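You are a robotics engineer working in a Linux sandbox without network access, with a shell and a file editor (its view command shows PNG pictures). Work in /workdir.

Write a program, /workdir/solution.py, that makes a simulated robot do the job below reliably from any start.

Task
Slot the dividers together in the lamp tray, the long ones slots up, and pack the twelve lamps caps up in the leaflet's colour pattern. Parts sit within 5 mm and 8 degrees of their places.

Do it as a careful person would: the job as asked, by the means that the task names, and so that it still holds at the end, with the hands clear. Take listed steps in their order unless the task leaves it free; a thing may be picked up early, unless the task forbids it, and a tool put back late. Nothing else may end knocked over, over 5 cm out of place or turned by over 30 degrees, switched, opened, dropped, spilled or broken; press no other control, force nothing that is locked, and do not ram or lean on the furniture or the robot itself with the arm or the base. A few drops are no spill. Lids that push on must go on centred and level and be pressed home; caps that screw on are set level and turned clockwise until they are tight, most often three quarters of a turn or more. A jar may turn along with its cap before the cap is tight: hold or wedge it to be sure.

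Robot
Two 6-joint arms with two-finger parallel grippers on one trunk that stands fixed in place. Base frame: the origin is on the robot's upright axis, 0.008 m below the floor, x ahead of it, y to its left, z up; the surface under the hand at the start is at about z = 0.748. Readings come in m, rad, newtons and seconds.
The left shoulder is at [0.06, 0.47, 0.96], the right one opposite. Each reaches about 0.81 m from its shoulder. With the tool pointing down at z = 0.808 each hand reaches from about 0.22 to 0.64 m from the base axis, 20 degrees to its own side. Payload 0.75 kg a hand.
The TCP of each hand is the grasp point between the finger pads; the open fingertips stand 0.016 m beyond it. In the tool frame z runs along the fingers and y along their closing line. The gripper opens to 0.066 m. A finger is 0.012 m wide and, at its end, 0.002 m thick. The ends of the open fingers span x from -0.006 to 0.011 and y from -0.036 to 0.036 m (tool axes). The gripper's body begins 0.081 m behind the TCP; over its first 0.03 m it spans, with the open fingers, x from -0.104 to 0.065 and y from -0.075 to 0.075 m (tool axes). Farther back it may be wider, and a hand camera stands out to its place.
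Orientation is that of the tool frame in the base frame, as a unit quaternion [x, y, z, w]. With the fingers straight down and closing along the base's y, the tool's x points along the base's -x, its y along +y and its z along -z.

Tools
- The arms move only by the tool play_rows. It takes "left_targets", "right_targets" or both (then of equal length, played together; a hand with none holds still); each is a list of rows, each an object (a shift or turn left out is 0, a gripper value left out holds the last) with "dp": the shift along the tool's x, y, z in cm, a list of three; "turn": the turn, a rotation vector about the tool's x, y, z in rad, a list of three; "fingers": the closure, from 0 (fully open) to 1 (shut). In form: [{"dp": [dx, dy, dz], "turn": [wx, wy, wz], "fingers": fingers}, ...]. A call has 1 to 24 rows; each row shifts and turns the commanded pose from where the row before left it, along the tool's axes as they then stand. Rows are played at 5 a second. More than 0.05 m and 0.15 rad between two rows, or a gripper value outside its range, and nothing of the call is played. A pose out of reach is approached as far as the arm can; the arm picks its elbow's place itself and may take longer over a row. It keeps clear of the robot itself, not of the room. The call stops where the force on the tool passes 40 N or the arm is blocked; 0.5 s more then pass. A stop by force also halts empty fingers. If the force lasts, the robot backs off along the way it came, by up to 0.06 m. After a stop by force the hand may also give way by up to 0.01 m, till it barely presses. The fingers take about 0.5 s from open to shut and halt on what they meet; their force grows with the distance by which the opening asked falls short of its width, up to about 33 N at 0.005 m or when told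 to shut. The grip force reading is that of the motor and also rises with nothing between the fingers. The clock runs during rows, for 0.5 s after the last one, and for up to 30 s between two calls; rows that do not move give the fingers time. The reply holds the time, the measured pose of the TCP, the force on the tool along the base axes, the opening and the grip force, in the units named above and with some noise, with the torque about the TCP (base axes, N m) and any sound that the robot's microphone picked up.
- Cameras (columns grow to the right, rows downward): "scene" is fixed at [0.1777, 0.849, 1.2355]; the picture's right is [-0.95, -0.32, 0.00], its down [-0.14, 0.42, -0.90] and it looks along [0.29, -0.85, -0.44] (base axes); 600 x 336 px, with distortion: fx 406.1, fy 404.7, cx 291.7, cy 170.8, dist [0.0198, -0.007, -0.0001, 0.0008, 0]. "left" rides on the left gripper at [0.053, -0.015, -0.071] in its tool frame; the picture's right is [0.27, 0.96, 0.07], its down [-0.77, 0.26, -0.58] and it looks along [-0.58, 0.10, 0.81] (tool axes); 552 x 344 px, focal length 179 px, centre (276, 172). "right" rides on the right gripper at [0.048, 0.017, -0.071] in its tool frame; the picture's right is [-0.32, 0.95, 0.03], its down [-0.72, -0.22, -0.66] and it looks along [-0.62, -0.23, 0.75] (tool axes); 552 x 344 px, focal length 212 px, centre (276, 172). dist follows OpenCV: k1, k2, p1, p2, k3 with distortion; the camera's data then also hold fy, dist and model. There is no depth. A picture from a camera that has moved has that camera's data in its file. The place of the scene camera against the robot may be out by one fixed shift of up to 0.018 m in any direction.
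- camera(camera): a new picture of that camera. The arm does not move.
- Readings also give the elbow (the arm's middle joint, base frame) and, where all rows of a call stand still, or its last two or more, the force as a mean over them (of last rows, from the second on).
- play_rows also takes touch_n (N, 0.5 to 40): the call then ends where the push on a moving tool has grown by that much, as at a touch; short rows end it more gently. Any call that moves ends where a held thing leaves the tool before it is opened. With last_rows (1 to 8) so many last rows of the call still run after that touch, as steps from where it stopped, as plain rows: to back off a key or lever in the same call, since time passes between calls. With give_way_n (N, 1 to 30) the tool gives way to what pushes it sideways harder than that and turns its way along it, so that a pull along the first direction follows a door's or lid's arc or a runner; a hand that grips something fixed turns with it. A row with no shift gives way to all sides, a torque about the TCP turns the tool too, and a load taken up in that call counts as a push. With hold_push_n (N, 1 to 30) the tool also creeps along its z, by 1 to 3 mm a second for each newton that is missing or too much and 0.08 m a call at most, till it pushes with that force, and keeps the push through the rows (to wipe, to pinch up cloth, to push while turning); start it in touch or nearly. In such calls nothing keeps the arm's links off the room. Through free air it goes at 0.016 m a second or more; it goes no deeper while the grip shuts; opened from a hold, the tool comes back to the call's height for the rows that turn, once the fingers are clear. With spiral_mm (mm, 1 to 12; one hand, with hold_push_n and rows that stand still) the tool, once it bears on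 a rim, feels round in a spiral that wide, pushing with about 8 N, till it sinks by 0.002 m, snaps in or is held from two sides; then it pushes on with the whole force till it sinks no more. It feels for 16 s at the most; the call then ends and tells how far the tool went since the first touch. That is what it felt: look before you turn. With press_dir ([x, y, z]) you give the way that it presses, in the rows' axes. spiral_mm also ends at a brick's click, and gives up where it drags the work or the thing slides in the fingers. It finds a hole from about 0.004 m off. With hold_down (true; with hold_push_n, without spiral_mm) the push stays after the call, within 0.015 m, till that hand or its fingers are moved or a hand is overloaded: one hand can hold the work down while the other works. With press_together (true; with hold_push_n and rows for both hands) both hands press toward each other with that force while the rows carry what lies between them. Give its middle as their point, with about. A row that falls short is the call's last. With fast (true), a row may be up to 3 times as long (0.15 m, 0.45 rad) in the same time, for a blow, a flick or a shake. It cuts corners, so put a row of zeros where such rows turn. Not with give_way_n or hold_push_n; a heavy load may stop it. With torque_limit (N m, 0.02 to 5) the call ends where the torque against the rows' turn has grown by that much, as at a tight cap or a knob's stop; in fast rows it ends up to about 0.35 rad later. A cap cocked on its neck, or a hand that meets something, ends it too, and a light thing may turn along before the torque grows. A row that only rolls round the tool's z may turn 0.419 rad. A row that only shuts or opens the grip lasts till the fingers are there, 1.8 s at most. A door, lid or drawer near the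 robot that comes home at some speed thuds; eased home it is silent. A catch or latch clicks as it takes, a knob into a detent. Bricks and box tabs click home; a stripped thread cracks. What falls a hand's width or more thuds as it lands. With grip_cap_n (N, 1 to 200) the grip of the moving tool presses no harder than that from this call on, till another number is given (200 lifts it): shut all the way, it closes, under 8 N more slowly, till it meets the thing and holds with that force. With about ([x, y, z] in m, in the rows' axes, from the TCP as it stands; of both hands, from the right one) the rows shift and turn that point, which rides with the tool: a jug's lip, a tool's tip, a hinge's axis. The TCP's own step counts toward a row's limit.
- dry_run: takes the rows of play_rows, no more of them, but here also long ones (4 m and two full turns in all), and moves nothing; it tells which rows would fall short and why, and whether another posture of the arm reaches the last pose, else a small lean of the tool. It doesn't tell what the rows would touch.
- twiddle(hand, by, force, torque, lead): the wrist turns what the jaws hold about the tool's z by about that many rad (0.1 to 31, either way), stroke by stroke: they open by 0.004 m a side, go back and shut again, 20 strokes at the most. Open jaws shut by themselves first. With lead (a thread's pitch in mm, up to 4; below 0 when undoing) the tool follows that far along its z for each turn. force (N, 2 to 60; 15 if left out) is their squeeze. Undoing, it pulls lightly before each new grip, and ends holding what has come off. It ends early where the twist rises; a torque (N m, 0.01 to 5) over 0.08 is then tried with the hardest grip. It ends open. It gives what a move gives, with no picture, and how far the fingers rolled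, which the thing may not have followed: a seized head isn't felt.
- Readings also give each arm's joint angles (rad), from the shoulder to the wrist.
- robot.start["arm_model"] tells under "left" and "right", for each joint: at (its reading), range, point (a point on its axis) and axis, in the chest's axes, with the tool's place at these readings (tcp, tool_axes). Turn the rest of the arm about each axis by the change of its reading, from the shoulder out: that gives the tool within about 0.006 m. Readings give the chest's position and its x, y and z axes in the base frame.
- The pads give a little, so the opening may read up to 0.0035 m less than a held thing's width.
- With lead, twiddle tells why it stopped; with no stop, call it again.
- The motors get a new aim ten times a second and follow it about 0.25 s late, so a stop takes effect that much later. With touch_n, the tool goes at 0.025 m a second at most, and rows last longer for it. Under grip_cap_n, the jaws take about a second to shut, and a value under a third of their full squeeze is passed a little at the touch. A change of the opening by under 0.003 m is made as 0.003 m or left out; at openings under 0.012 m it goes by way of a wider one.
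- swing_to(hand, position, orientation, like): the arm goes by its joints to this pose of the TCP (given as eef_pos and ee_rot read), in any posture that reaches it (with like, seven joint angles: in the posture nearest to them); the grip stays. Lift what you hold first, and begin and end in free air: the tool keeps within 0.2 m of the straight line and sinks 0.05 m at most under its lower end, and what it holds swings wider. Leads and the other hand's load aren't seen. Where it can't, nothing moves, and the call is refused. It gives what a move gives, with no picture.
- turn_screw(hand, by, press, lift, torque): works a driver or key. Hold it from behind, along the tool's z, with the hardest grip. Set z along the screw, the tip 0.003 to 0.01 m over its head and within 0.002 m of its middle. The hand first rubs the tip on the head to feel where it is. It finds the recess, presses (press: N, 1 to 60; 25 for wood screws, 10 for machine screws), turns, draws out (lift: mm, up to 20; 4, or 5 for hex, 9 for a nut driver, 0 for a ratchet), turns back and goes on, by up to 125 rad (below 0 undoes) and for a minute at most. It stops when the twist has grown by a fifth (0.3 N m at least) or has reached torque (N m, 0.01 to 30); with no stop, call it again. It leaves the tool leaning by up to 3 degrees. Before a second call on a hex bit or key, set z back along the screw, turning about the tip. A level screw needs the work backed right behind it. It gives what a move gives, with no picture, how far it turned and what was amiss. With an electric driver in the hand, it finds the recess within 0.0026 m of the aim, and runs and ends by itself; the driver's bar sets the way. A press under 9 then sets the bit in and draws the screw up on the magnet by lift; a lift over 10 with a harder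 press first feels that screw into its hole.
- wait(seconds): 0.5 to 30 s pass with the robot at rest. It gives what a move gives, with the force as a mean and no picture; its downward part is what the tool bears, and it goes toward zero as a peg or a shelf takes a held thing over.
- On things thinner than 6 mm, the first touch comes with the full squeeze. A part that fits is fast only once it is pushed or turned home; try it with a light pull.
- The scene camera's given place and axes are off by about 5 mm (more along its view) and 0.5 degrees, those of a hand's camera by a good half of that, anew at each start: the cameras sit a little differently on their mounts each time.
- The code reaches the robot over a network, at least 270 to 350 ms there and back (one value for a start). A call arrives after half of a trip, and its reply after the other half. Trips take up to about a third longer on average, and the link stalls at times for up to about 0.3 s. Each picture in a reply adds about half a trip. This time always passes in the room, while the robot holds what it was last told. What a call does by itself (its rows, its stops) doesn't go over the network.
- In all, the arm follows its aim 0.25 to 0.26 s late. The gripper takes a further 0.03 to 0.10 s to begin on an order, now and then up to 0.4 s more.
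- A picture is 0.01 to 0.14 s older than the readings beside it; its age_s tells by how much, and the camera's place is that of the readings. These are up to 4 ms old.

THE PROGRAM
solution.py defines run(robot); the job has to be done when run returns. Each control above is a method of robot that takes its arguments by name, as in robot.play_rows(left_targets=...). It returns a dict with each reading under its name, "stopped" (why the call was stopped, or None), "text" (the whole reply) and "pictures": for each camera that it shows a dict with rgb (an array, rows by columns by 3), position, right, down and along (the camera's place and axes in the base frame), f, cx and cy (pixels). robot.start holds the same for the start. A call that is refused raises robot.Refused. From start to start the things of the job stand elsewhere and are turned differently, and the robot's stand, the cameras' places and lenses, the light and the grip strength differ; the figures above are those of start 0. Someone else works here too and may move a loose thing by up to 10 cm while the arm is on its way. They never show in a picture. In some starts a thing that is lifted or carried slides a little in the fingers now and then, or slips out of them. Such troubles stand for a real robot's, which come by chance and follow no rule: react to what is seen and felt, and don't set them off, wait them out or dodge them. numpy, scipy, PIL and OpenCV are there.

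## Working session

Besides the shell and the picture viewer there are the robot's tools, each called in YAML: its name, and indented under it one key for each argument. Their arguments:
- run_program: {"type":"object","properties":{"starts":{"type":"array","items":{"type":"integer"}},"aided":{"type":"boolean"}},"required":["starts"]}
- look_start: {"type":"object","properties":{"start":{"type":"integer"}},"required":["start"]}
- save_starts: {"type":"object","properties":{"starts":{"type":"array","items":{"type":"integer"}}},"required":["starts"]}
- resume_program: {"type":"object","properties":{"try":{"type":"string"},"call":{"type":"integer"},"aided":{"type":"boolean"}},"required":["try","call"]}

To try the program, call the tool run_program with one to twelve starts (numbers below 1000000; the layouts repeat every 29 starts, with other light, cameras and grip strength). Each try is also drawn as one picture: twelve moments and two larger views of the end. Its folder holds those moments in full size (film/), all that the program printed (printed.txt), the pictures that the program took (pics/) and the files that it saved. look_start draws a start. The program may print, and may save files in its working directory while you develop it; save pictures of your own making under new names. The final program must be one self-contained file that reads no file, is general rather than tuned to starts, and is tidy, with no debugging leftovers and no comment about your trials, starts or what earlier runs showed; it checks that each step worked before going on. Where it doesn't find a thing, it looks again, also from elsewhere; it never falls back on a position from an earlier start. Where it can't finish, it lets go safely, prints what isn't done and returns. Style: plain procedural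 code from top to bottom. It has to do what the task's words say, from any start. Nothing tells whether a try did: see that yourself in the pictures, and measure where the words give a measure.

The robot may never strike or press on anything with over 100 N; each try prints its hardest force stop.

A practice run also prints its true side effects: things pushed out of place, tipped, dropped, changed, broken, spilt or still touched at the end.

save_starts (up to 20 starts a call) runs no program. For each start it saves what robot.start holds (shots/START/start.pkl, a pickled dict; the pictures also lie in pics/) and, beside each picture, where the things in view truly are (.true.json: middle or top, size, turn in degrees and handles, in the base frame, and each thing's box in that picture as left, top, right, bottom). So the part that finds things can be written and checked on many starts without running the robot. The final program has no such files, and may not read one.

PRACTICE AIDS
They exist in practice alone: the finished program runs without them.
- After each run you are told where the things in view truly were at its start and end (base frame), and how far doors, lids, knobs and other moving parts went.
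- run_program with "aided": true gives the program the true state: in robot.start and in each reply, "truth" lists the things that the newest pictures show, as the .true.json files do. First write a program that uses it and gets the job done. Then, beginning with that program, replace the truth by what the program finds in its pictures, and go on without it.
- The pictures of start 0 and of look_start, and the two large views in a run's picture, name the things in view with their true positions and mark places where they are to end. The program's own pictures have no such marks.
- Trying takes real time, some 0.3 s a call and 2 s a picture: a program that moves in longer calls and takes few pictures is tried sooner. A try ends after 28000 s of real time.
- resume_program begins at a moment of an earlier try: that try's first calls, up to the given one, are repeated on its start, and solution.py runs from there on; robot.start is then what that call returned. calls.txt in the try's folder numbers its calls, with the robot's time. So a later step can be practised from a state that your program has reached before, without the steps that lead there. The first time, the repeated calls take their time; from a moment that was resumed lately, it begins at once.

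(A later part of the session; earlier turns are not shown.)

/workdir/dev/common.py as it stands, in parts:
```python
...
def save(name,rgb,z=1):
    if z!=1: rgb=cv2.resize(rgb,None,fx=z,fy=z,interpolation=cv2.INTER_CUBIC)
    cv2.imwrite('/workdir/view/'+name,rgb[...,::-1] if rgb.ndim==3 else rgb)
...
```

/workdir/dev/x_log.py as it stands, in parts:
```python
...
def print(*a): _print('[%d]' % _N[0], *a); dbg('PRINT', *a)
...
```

View /workdir/runs/032_start157/film.png

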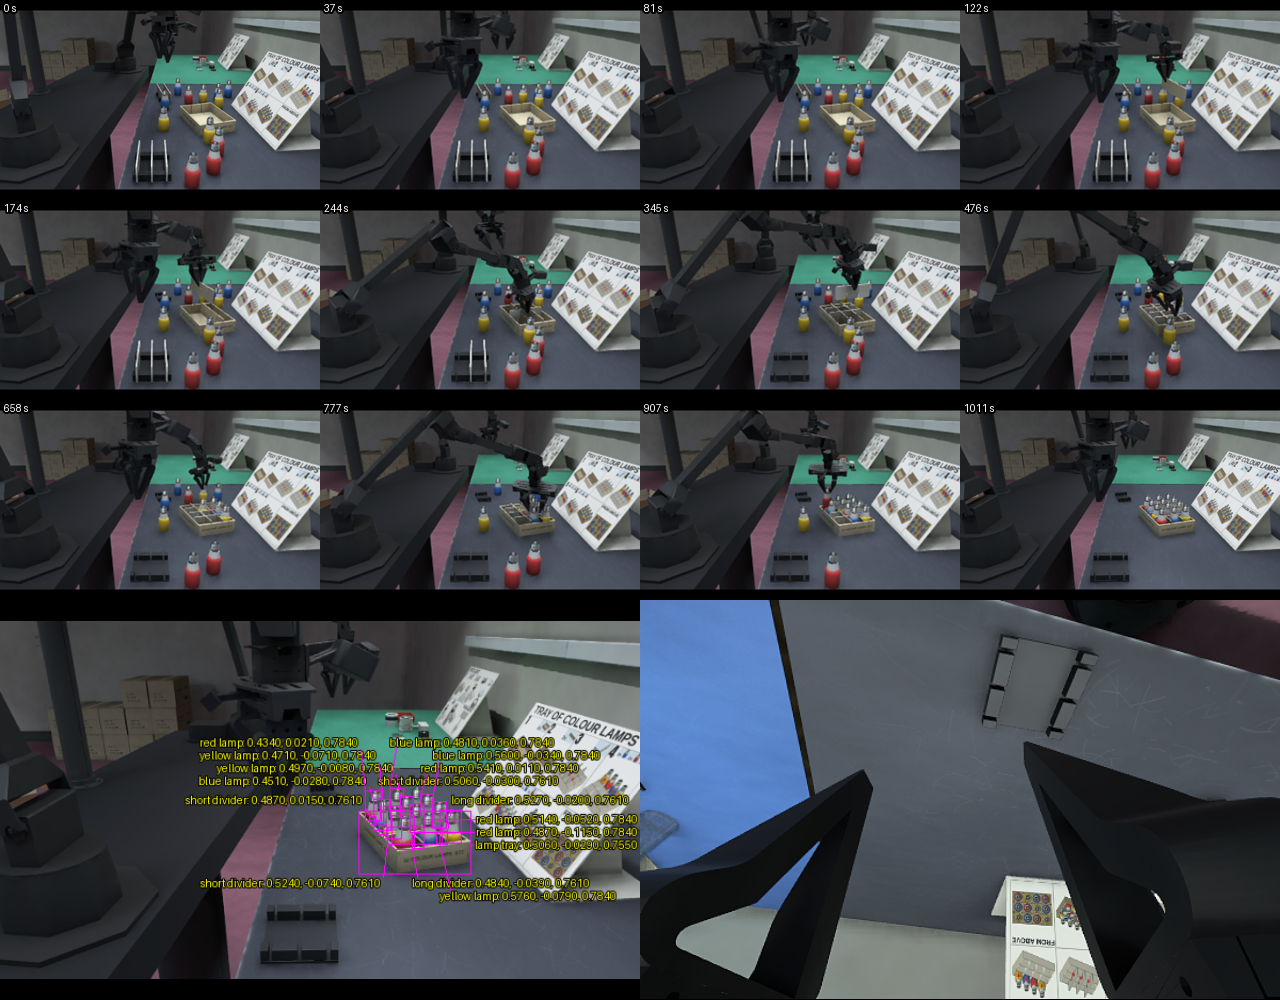

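```bash
cd /workdir && for d in runs/032_start157 runs/032_start145; do ls $d/pics | head -20 | tr '\n' ' '; echo; ls $d/pics | tail -12 | tr '\n' ' '; echo; done; python3 -c "
from PIL import Image
print(Image.open('runs/032_start157/film/11_1011s.png').size)"; cat runs/032_start157/pics/623_right.json; grep -n "^def " solution.py | tail -70; for d in runs/027_* runs/032_*; do cmp -s $d/solution.py solution.py && echo -n "same "; echo "$d: $(tail -1 $d/printed.txt | cut -c1-40)"; done
```

```text
000_left.json 000_left.png 000_right.json 000_right.png 000_scene.json 000_scene.png 006_left.json 006_left.png 009_left.json 009_left.png 012_left.json 012_left.png 014_left.json 014_left.png 017_left.json 017_left.png 020_left.json 020_left.png 025_right.json 025_right.png 
607_right.json 607_right.png 609_right.json 609_right.png 614_right.json 614_right.png 617_right.json 617_right.png 620_left.json 620_left.png 623_right.json 623_right.png 
000_left.json 000_left.png 000_right.json 000_right.png 000_scene.json 000_scene.png 006_left.json 006_left.png 009_left.json 009_left.png 012_left.json 012_left.png 015_left.json 015_left.png 018_left.json 018_left.png 021_left.json 021_left.png 025_right.json 025_right.png 
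644_left.json 644_left.png 646_left.json 646_left.png 651_left.json 651_left.png 654_left.json 654_left.png 657_left.json 657_left.png 660_right.json 660_right.png 
(640, 400)
{"position": [0.4252, -0.1138, 1.0308], "right": [-0.5578, 0.8297, 0.0208], "down": [0.5811, 0.3725, 0.7236], "along": [0.5927, 0.4157, -0.6899], "f": 217.8, "cx": 276.0, "cy": 172.0, "age_s": 0.084}1295:def missing(job, *kinds):
1299:def discover(job, view):
1334:def leaflet_points(job, leaflets, places):
1343:def rim_contrast(job, views, leaflets, gap):
1355:def fit_leaflet(job, views):
1367:def read_pattern(job, view):
1397:def is_upright(pose):
1401:def grip_at(point, tilt):
1406:def grips_on(job, kind, pose):
1419:def is_broad(kind, grip):
1424:def opening_for(kind, grip, phase):
1428:def seats_of(job):
1438:def misfit(job, thing, pose):
1445:def sits_at(job, thing, pose):
1449:def empty_seats(job):
1453:def loose_things(job, *kinds):
1457:def note_seated(job):
1465:def over_tray(job, point):
1469:def entry_lift(job, pose):
1474:def strain(job, hand, tool):
1481:def approach_to(tool):
1486:def hold_sweep(job, hand, kind, pose, tool, phase):
1497:def best_hold(job, hand, kind, pose, grip, room, phase):
1517:def access(job, kind, pose, room, phase):
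1527:def new_move(margin, hand, take, put, goal, swap=None):
1532:def plan_carry(job, kind, start, goal, room):
1549:def swap_pose(job, holds):
1563:def all_holds(job, hand, kind, pose, room, phase):
1569:def plan_swap(job, thing, goal, room):
1589:def plan_move(job, thing, goal, room):
1606:def bearing(job, hand, point):
1610:def remoteness(job, pose, pick=min):
1614:def free_spots(job, room):
1628:def plan_aside(job, lamp, fits, depth=2):
1637:def plan_clearing(job, thing, goal, depth=3):
1654:def plan_lamp(job, cells):
1690:def plan_divider(job, seats):
1702:def plan_rest(job, lamp):
1716:def pushing_pose(job, hand, point):
1724:def plan_roll(job, lamp):
1745:def plan_held(job, thing):
1752:def plan_next(job):
1772:def look(job, hand):
1779:def viewing_pose(job, hand, point, heading, slant, distance):
1785:def look_at(job, hand, point, heading, slant, distance, reserved=()):
1800:def inspect(job, point, hand=None, swerve=0.0, slant=0.25, distance=0.3):
1807:def search(job):
1825:def study_leaflet(job):
1847:def survey(job):
1872:def name_of(thing):
1876:def has_hold(job, hand):
1880:def check_hold(job, hand, thing):
1885:def close_in(job, hand, thing, grip, approach):
1899:def pick_up(job, move):
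1926:def hand_over(job, move):
1943:def putting_pose(job, thing, place, height=0.0):
1948:def feet_of(job, thing):
1953:def watch(job, hand, thing, place):
1974:def lower(job, hand, thing, place, entry):
1988:def check_plan(job, move, place):
1993:def put_in_place(job, move, place):
2017:def confirm(job, hand, thing, place):
2027:def carry(job, move):
2043:def roll_closer(job):
2064:def clear_hands(job):
2076:def set_down(job, thing):
2090:def look_over(job):
2101:def next_step(job):
2127:def finish(job):
2136:def run(robot):
same runs/027_start136: Done: the dividers are slotted together 
same runs/027_start137: Done: the dividers are slotted together 
same runs/027_start138: Done: the dividers are slotted together 
same runs/027_start139: Done: the dividers are slotted together 
same runs/027_start140: Done: the dividers are slotted together 
same runs/027_start141: Done: the dividers are slotted together 
same runs/027_start142: Done: the dividers are slotted together 
same runs/027_start143: Done: the dividers are slotted together 
same runs/027_start144: Done: the dividers are slotted together 
same runs/027_start156: Done: the dividers are slotted together 
same runs/027_start158: Done: the dividers are slotted together 
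same runs/027_start160: Done: the dividers are slotted together 
same runs/032_start145: Done: the dividers are slotted together 
same runs/032_start146: Done: the dividers are slotted together 
same runs/032_start147: Done: the dividers are slotted together 
same runs/032_start148: Done: the dividers are slotted together 
same runs/032_start149: Done: the dividers are slotted together 
same runs/032_start150: Done: the dividers are slotted together 
same runs/032_start151: Done: the dividers are slotted together 
same runs/032_start152: Done: the dividers are slotted together 
same runs/032_start153: Done: the dividers are slotted together 
same runs/032_start154: Done: the dividers are slotted together 
same runs/032_start155: Done: the dividers are slotted together 
same runs/032_start157: Done: the dividers are slotted together 
```

```bash
cd /workdir && python3 - <<'E'
import glob
from PIL import Image
d='runs/032_start157'
fs=sorted(glob.glob(d+'/pics/*.png'))[-5:]+sorted(glob.glob(d+'/film/*.png'))[-1:]
W=Image.new('RGB',(640*2,360*3))
for i,f in enumerate(fs):
    W.paste(Image.open(f).convert('RGB'),(640*(i%2),360*(i//2)))
W.save('/tmp/last157.png'); print(fs)
E
```

```text
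['runs/032_start157/pics/609_right.png', 'runs/032_start157/pics/614_right.png', 'runs/032_start157/pics/617_right.png', 'runs/032_start157/pics/620_left.png', 'runs/032_start157/pics/623_right.png', 'runs/032_start157/film/11_1011s.png']
```

View /tmp/last157.png

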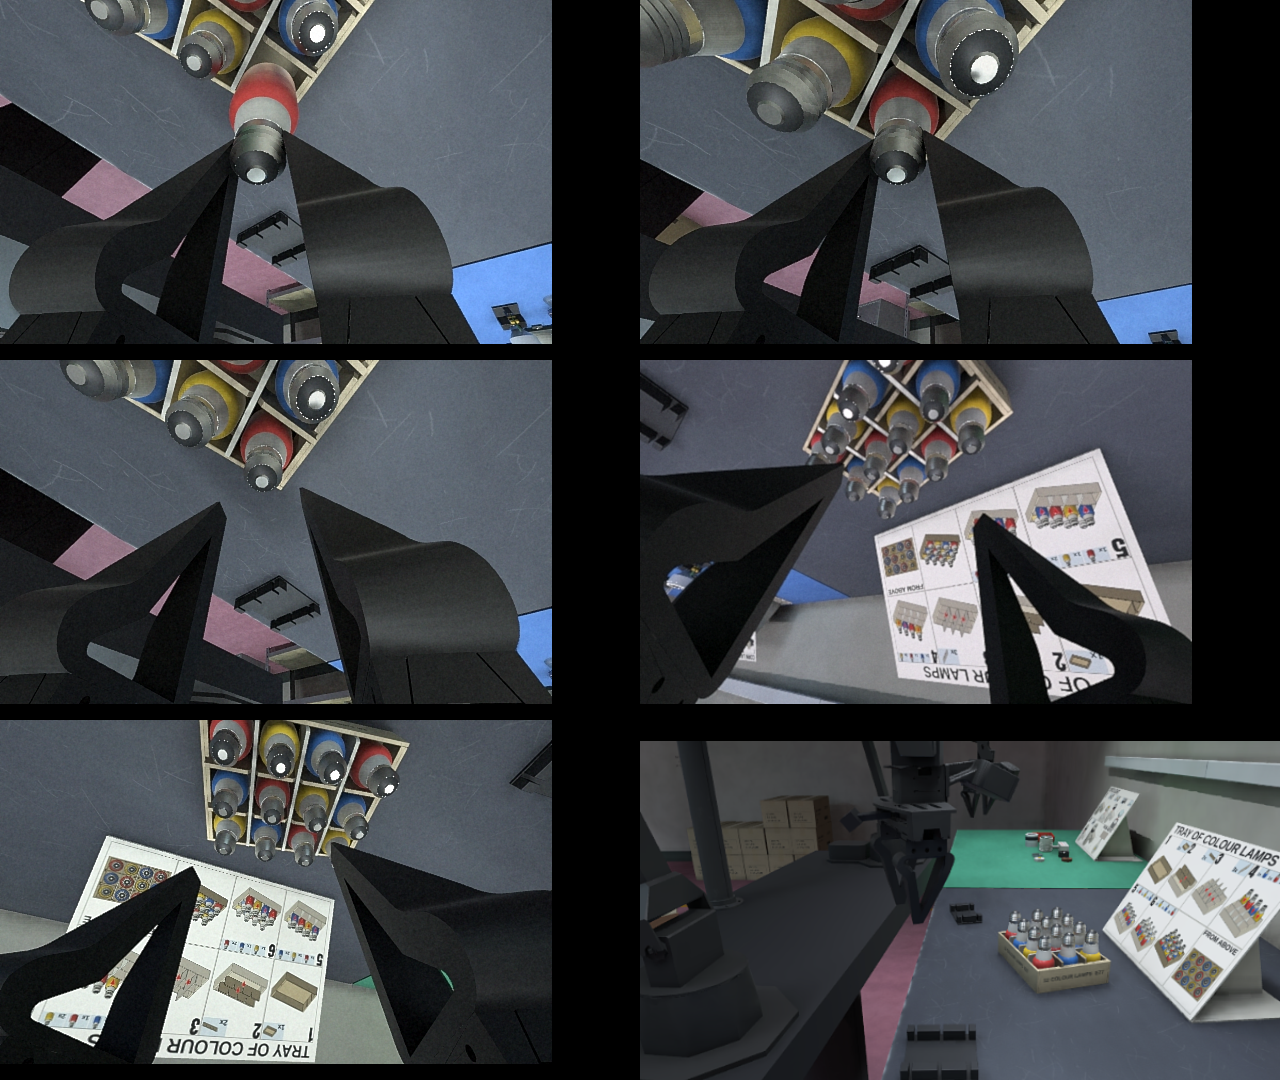

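```bash
cd /workdir && sed -n 1334,1395p solution.py; sed -n 1825,1870p solution.py; python3 - <<'E'
import glob
from PIL import Image, ImageDraw
ds=sorted(glob.glob('runs/032_*'))
for k in range(3):
    W=Image.new('RGB',(966*2,602*2))
    for i,d in enumerate(ds[4*k:4*k+4]):
        f=sorted(glob.glob(d+'/pics/*.png'),key=lambda s:int(s.split('/')[-1].split('_')[0]))[-1]
        im=Image.open(f).convert('RGB').rotate(180).resize((966,602),Image.LANCZOS)
        ImageDraw.Draw(im).text((5,5),f,fill=(255,255,0))
        W.paste(im,(966*(i%2),602*(i//2)))
    W.save(f'/tmp/end{k}.png')
E
```

```text
def leaflet_points(job, leaflets, places):
    """Where these places lie for one or many leaflets, each given as x, y, yaw and width."""
    x, y, yaw, width = np.moveaxis(leaflets[..., None], -2, 0)
    right, up = width * places[:, 0], width * places[:, 1]
    back = up * np.cos(SLANT)
    return np.stack([x + back * np.cos(yaw) + right * np.sin(yaw), y + back * np.sin(yaw) - right * np.cos(yaw),
                     job.state[TABLE] + up * np.sin(SLANT)], axis=-1)


def rim_contrast(job, views, leaflets, gap):
    """For each leaflet and place on its rim, how much brighter the views are inside than outside."""
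    places = np.vstack([LEAFLET_RIM[:, :2] + side * gap * LEAFLET_RIM[:, 2:] for side in (-1, 1)])
    points = leaflet_points(job, leaflets, places)
    total, count = 0, 0
    for view in views:
        pixels, depths = project(view, points)
        shown = np.logical_and(*np.hsplit(in_picture(view, pixels, depths) & (values_at(view.fingers, pixels) == 0), 2))
        total, count = total + shown * np.subtract(*np.hsplit(values_at(view.grey, pixels), 2)), count + shown
    return total / np.maximum(count, 1)


def fit_leaflet(job, views):
    """The slanting white board that best explains the views, or None unless its foot and both sides show."""
    leaflets = job.random.uniform([0.55, -0.45, -0.6, 0.36], [0.85, 0.45, 0.6, 0.5], (8000, 4))
    for gap in 0.05 * 0.85 ** np.arange(14):
        contrast = rim_contrast(job, views, leaflets, gap)
        order = np.argsort(-contrast.sum(1))[:30]
        best, contrast = leaflets[order[0]], contrast[order[0]]
        leaflets = np.repeat(leaflets[order], 40, axis=0)
        leaflets[1:] += job.random.standard_t(2, leaflets[1:].shape) * gap * [0.15, 0.3, 0.8, 0.4]
    return best if contrast.reshape(4, -1).mean(1).min() > 15 and 0.3 < best[3] < 0.56 else None


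def read_pattern(job, view):
    """The colours in the leaflet's drawing of the tray from above, cell by cell, or None where they aren't plain."""
    if not unhidden(job, view, leaflet_points(job, job.leaflet, DRAWN_LAMPS) + 10 * MM * Z).all():
        return None
    readings = []
    for shift in product(np.linspace(-0.018, 0.018, 13), repeat=2):
        pixels = project(view, leaflet_points(job, job.leaflet, DRAWN_LAMPS + shift))[0]
        red, green, blue = np.log(values_at(view.rgb, pixels).reshape(len(CELLS), -1, 3).mean(1).clip(5)).T
        readings.append(np.array([red - green, blue - (red + green) / 2]))
    pattern = np.full(len(CELLS), "yellow")
    for colour, tints in zip(("red", "blue"), max(readings, key=lambda reading: reading.var(1).sum())):
        ranked = np.sort(tints)
        count = sum(lamp.colour == colour for lamp in present(job, "lamp"))
        if not 0 < count < len(CELLS) or ranked[-count] - ranked[-count - 1] < 0.2 * np.ptp(ranked):
            return None
        pattern[tints >= ranked[-count]] = colour
    return pattern.tolist() if sorted(pattern) == sorted(lamp.colour for lamp in present(job, "lamp")) else None


# ---------------------------------------------------------------- choosing the next move

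AMPLE, SCANT = 9 * MM, 2 * MM  # a margin that needs no bettering, and the least that will do
TURNS = {kind: [rigid(turn=2 * np.pi * k / ways * Z) for k in range(ways)]
         for kind, ways in (("lamp", 24), ("long", 2), ("short", 2))}
TAKING, LEAVING = 0, 1
OPENINGS = {"lamp": (48 * MM, 38 * MM), "long": (28 * MM, 14 * MM), "short": (28 * MM, 14 * MM)}
SLIT = 6 * MM  # the opening of fingers that only push
INLAND = 0.36  # Nearer to the robot than this, a lamp that topples may roll off the table.

def study_leaflet(job):
    """Finds the leaflet and reads its pattern until two pictures agree."""
    views, readings = [], []
    for tries in range(12):
        if job.leaflet is None:
            point = np.array([0.68, (-1) ** (tries + 1) * (0.12, 0.3, 0.02)[tries // 2 % 3], job.state[TABLE]])
            views += filter(None, [inspect(job, point, swerve=0.3 * np.sign(point[1]), slant=0.75, distance=0.48)])
            job.leaflet = fit_leaflet(job, views) if len(views) > 1 else None
            continue
        x, y, yaw, width = job.leaflet
        board = rigid([x, y, job.state[TABLE]], yaw * Z) @ rigid(turn=(np.pi / 2 - SLANT) * Y)
        job.fixtures = [solid(width * np.array([[[0, -0.5, 0], [0.3, 0.5, 0.707]]]), board)]
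        drawing = leaflet_points(job, job.leaflet, DRAWN_LAMPS).mean(0)
        view = inspect(job, drawing, swerve=job.random.uniform(-0.3, 0.3), slant=job.random.uniform(0.5, 0.8))
        pattern = view and read_pattern(job, view)
        if pattern and pattern in readings:
            return pattern
        readings.append(pattern)
    job.leaflet, job.fixtures = None, []
    raise Setback("the leaflet's pattern couldn't be read")


def survey(job):
    """Finds the things, the racks under the dividers and the pattern, and learns the errors of both arms."""
    for divider in present(job, "long", "short"):  # After a survey that failed, their kinds may be mixed up.
        divider.lost, divider.sightings = True, 0
    for hand in HANDS:
        park(job, OTHER[hand])
        for x, y, heading, slant, distance in SURVEY:
            look_at(job, hand, np.array([x, SIDE[hand] * y, job.state[TABLE]]), SIDE[hand] * heading, slant, distance)
    search(job)
    if missing(job):
        raise Setback("not found: " + ", ".join(thing.kind for thing in missing(job)))
    job.pattern = study_leaflet(job)
    if job.tray.local[0, 1] < 0:
        rest_on(job, job.tray, "table", sliding(0.5 * MM, 0.005), pose_of(job, job.tray) @ rigid(turn=np.pi * Z))
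    job.fixtures += [solid(RACK, pose_of(job, divider)) for divider in present(job, "long", "short")]
    points = np.vstack([surface_points(job, thing.kind, pose_of(job, thing)) for thing in present(job, *BOXES)]
                       + [middle_of(job, lamp) for lamp in present(job, "lamp")])
    job.ground = cv2.convexHull(np.float32(points[:, :2] / MM))


# ---------------------------------------------------------------- taking and putting

GENTLY, FIRMLY = 12, 200  # limits of the grip in newtons
```

View /tmp/end0.png

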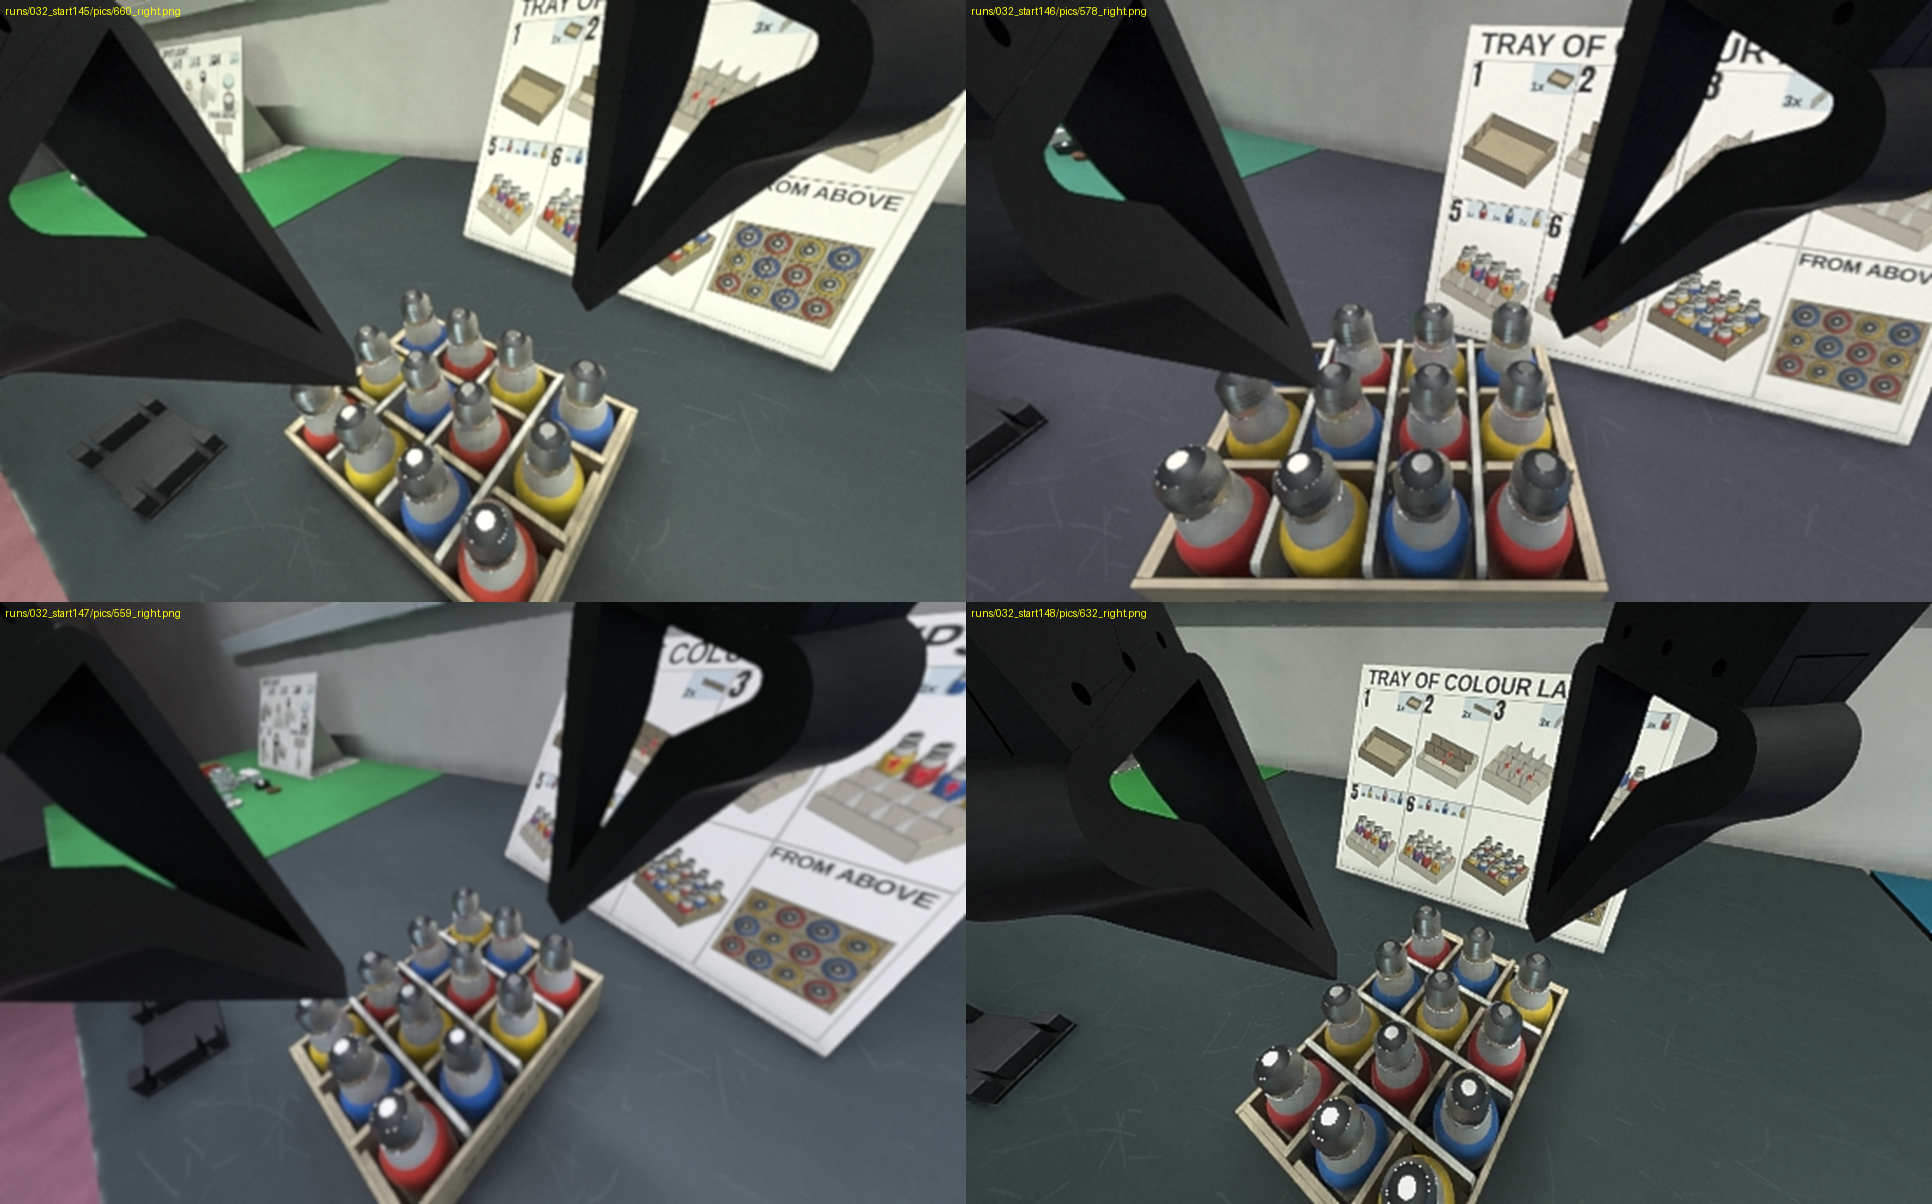

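View /tmp/end1.png

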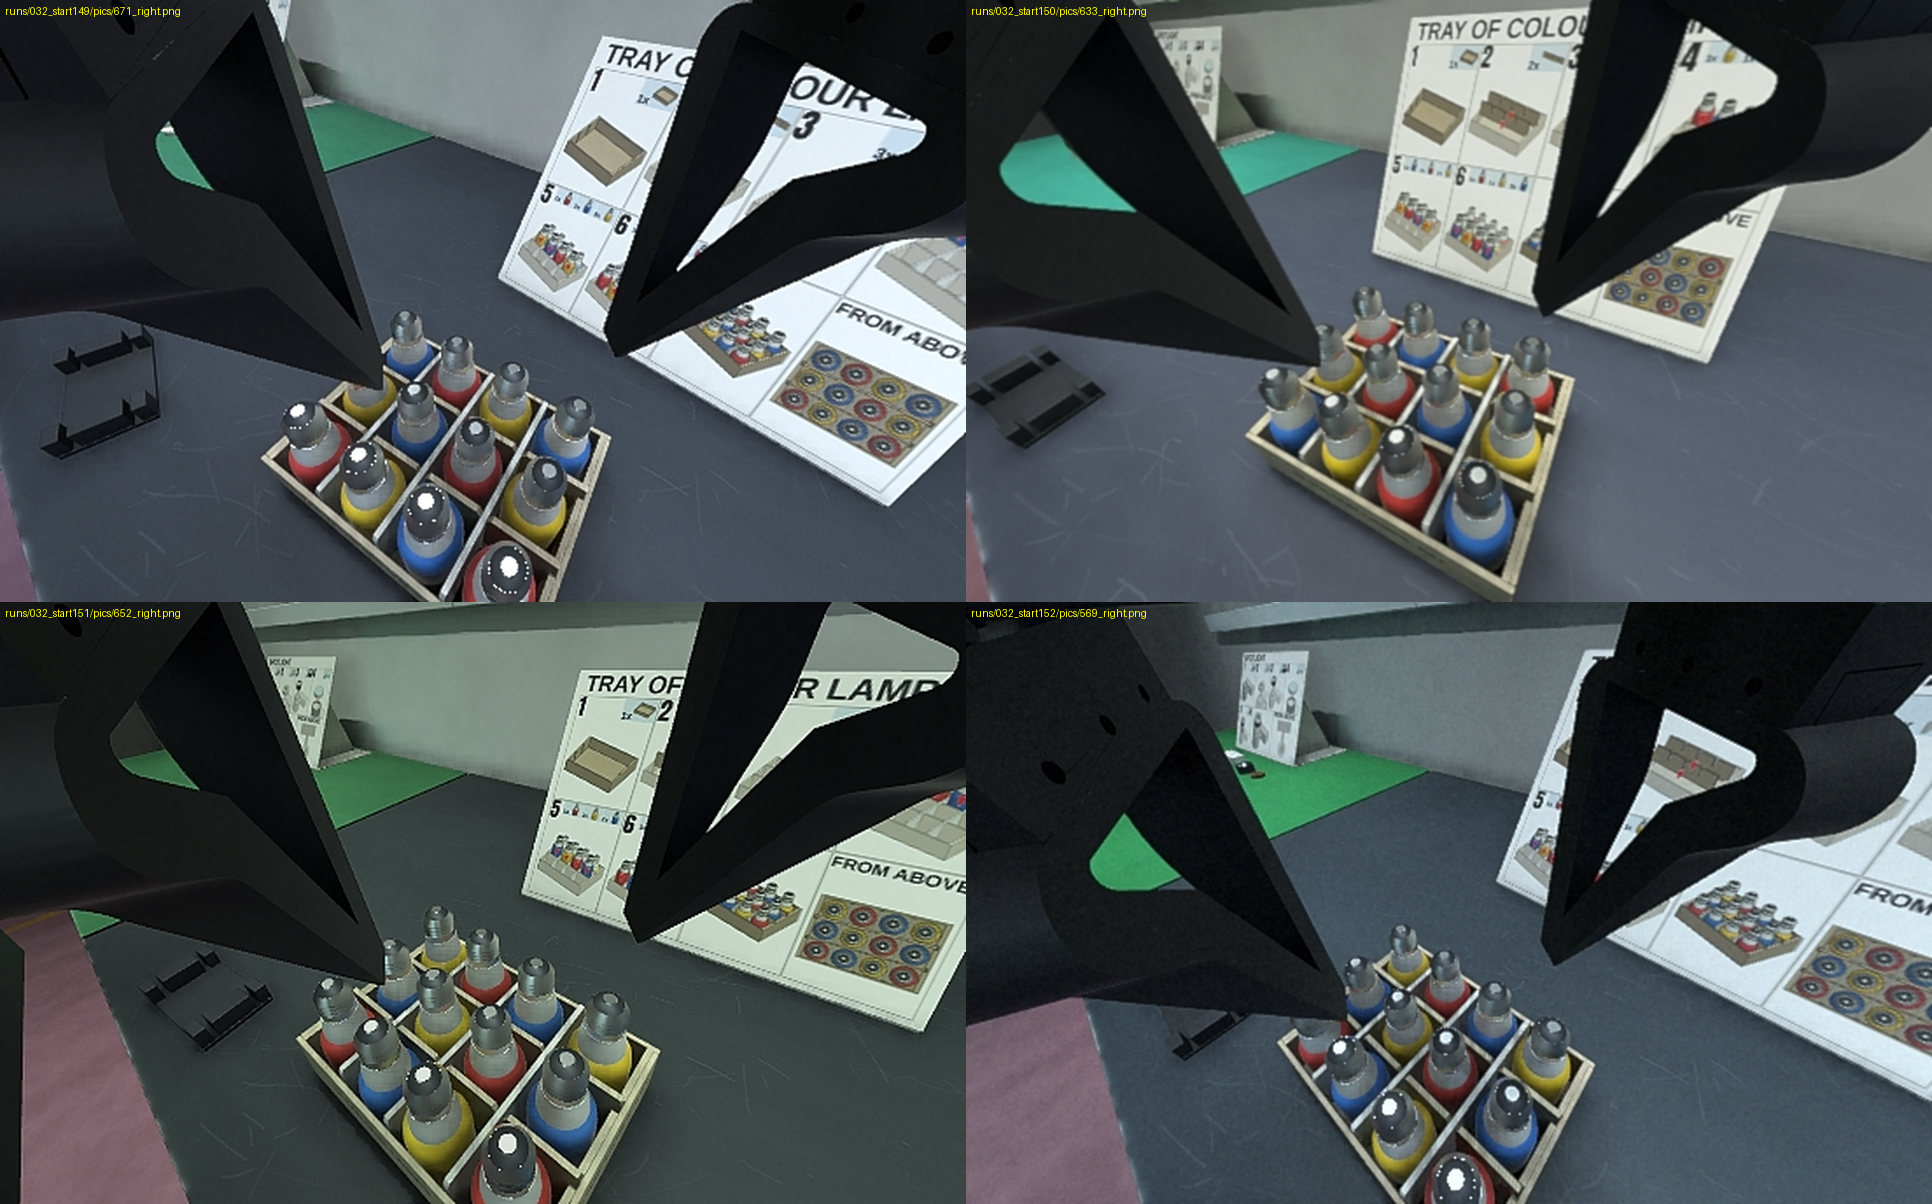

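View /tmp/end2.png

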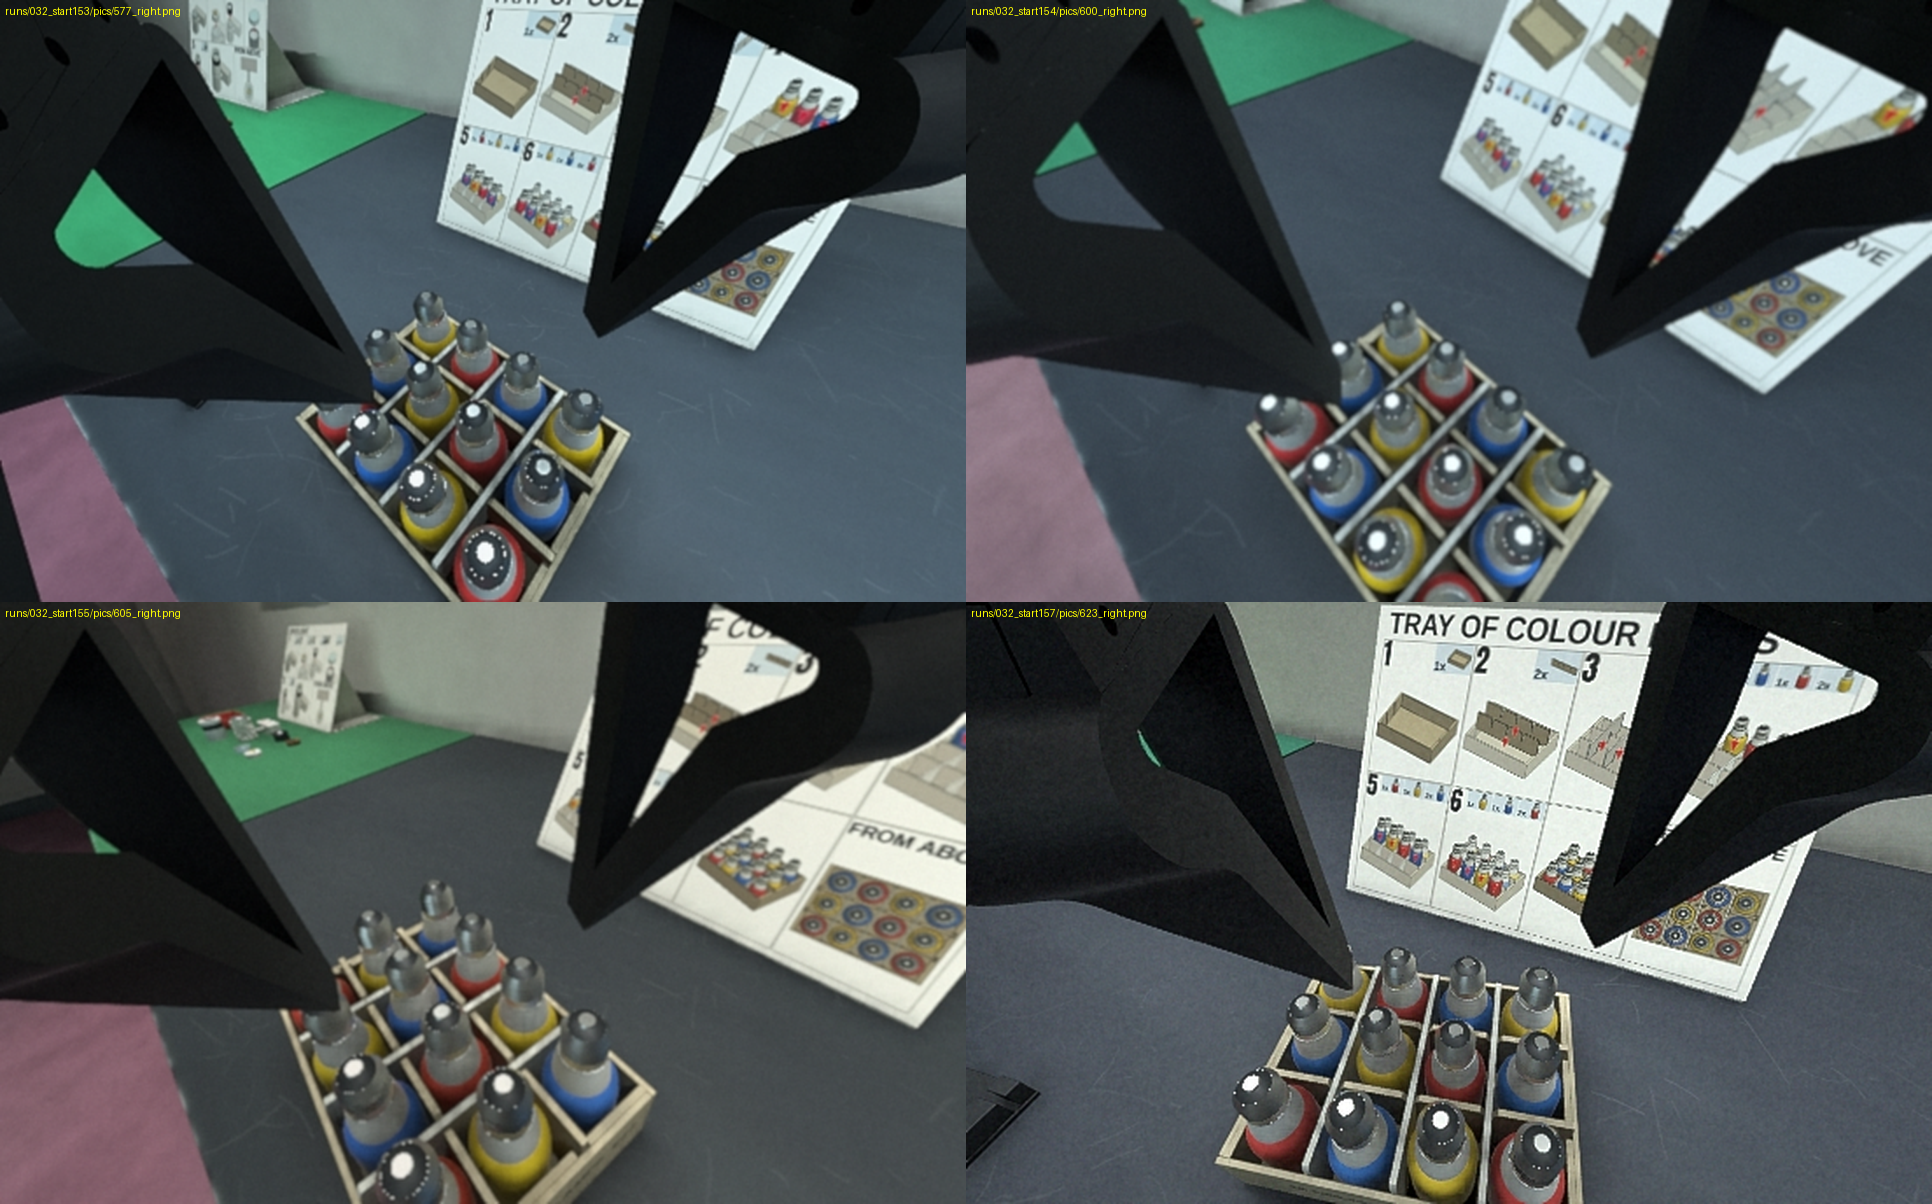

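```bash
cd /workdir && python3 - <<'E'
import glob
from PIL import Image, ImageDraw
ds=sorted(glob.glob('runs/027_*'))
for k in range(2):
    W=Image.new('RGB',(700*3,560*2))
    for i,d in enumerate(ds[6*k:6*k+6]):
        f=sorted(glob.glob(d+'/pics/*.png'),key=lambda s:int(s.split('/')[-1].split('_')[0]))[-1]
        im=Image.open(f).convert('RGB').rotate(180).crop((122,0,552,344)).resize((700,560),Image.LANCZOS)
        ImageDraw.Draw(im).text((5,5),f,fill=(255,255,0))
        W.paste(im,(700*(i%3),560*(i//3)))
    W.save(f'/tmp/endb{k}.png')
d='runs/032_start148'
fs=sorted(glob.glob(d+'/pics/*.png'))[15:24]
W=Image.new('RGB',(552*3,344*3))
for i,f in enumerate(fs):
    im=Image.open(f).convert('RGB').rotate(180); ImageDraw.Draw(im).text((5,5),f,fill=(255,255,0))
    W.paste(im,(552*(i%3),344*(i//3)))
W.save('/tmp/l148.png')
E
cat runs/027_*/printed.txt runs/032_*/printed.txt | sed 's/row [0-9]*/row N/' | cut -c1-130 | sort | uniq -c | sort -rn
```

```text
     24 Done: the dividers are slotted together and the lamps stand in the leaflet's pattern.
     20 Setback: the right arm stopped: stopped in row N (right hand): the force on the tool passed its limit at 40 N (the readings are fr
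      6 Setback: the left arm stopped: stopped in row N (left hand): the held thing left the tool; the commanded pose is now the measured 
      3 Setback: the right arm stopped: stopped in row N (right hand): the held thing left the tool; the commanded pose is now the measure
      3 Setback: the long divider didn't go into its place
      2 Setback: the short divider didn't go into its place
      2 Setback: the right hand doesn't get to its place
      2 Setback: the left hand doesn't get to its place
      2 Setback: the blue lamp has slid in the fingers, or its place has moved
      1 Setback: the short divider has slid in the fingers, or its place has moved
      1 Setback: the red lamp has slid in the fingers, or its place has moved
      1 Setback: the left arm stopped: stopped in row N (left hand): the force on the tool passed its limit at 40 N (the readings are from
```

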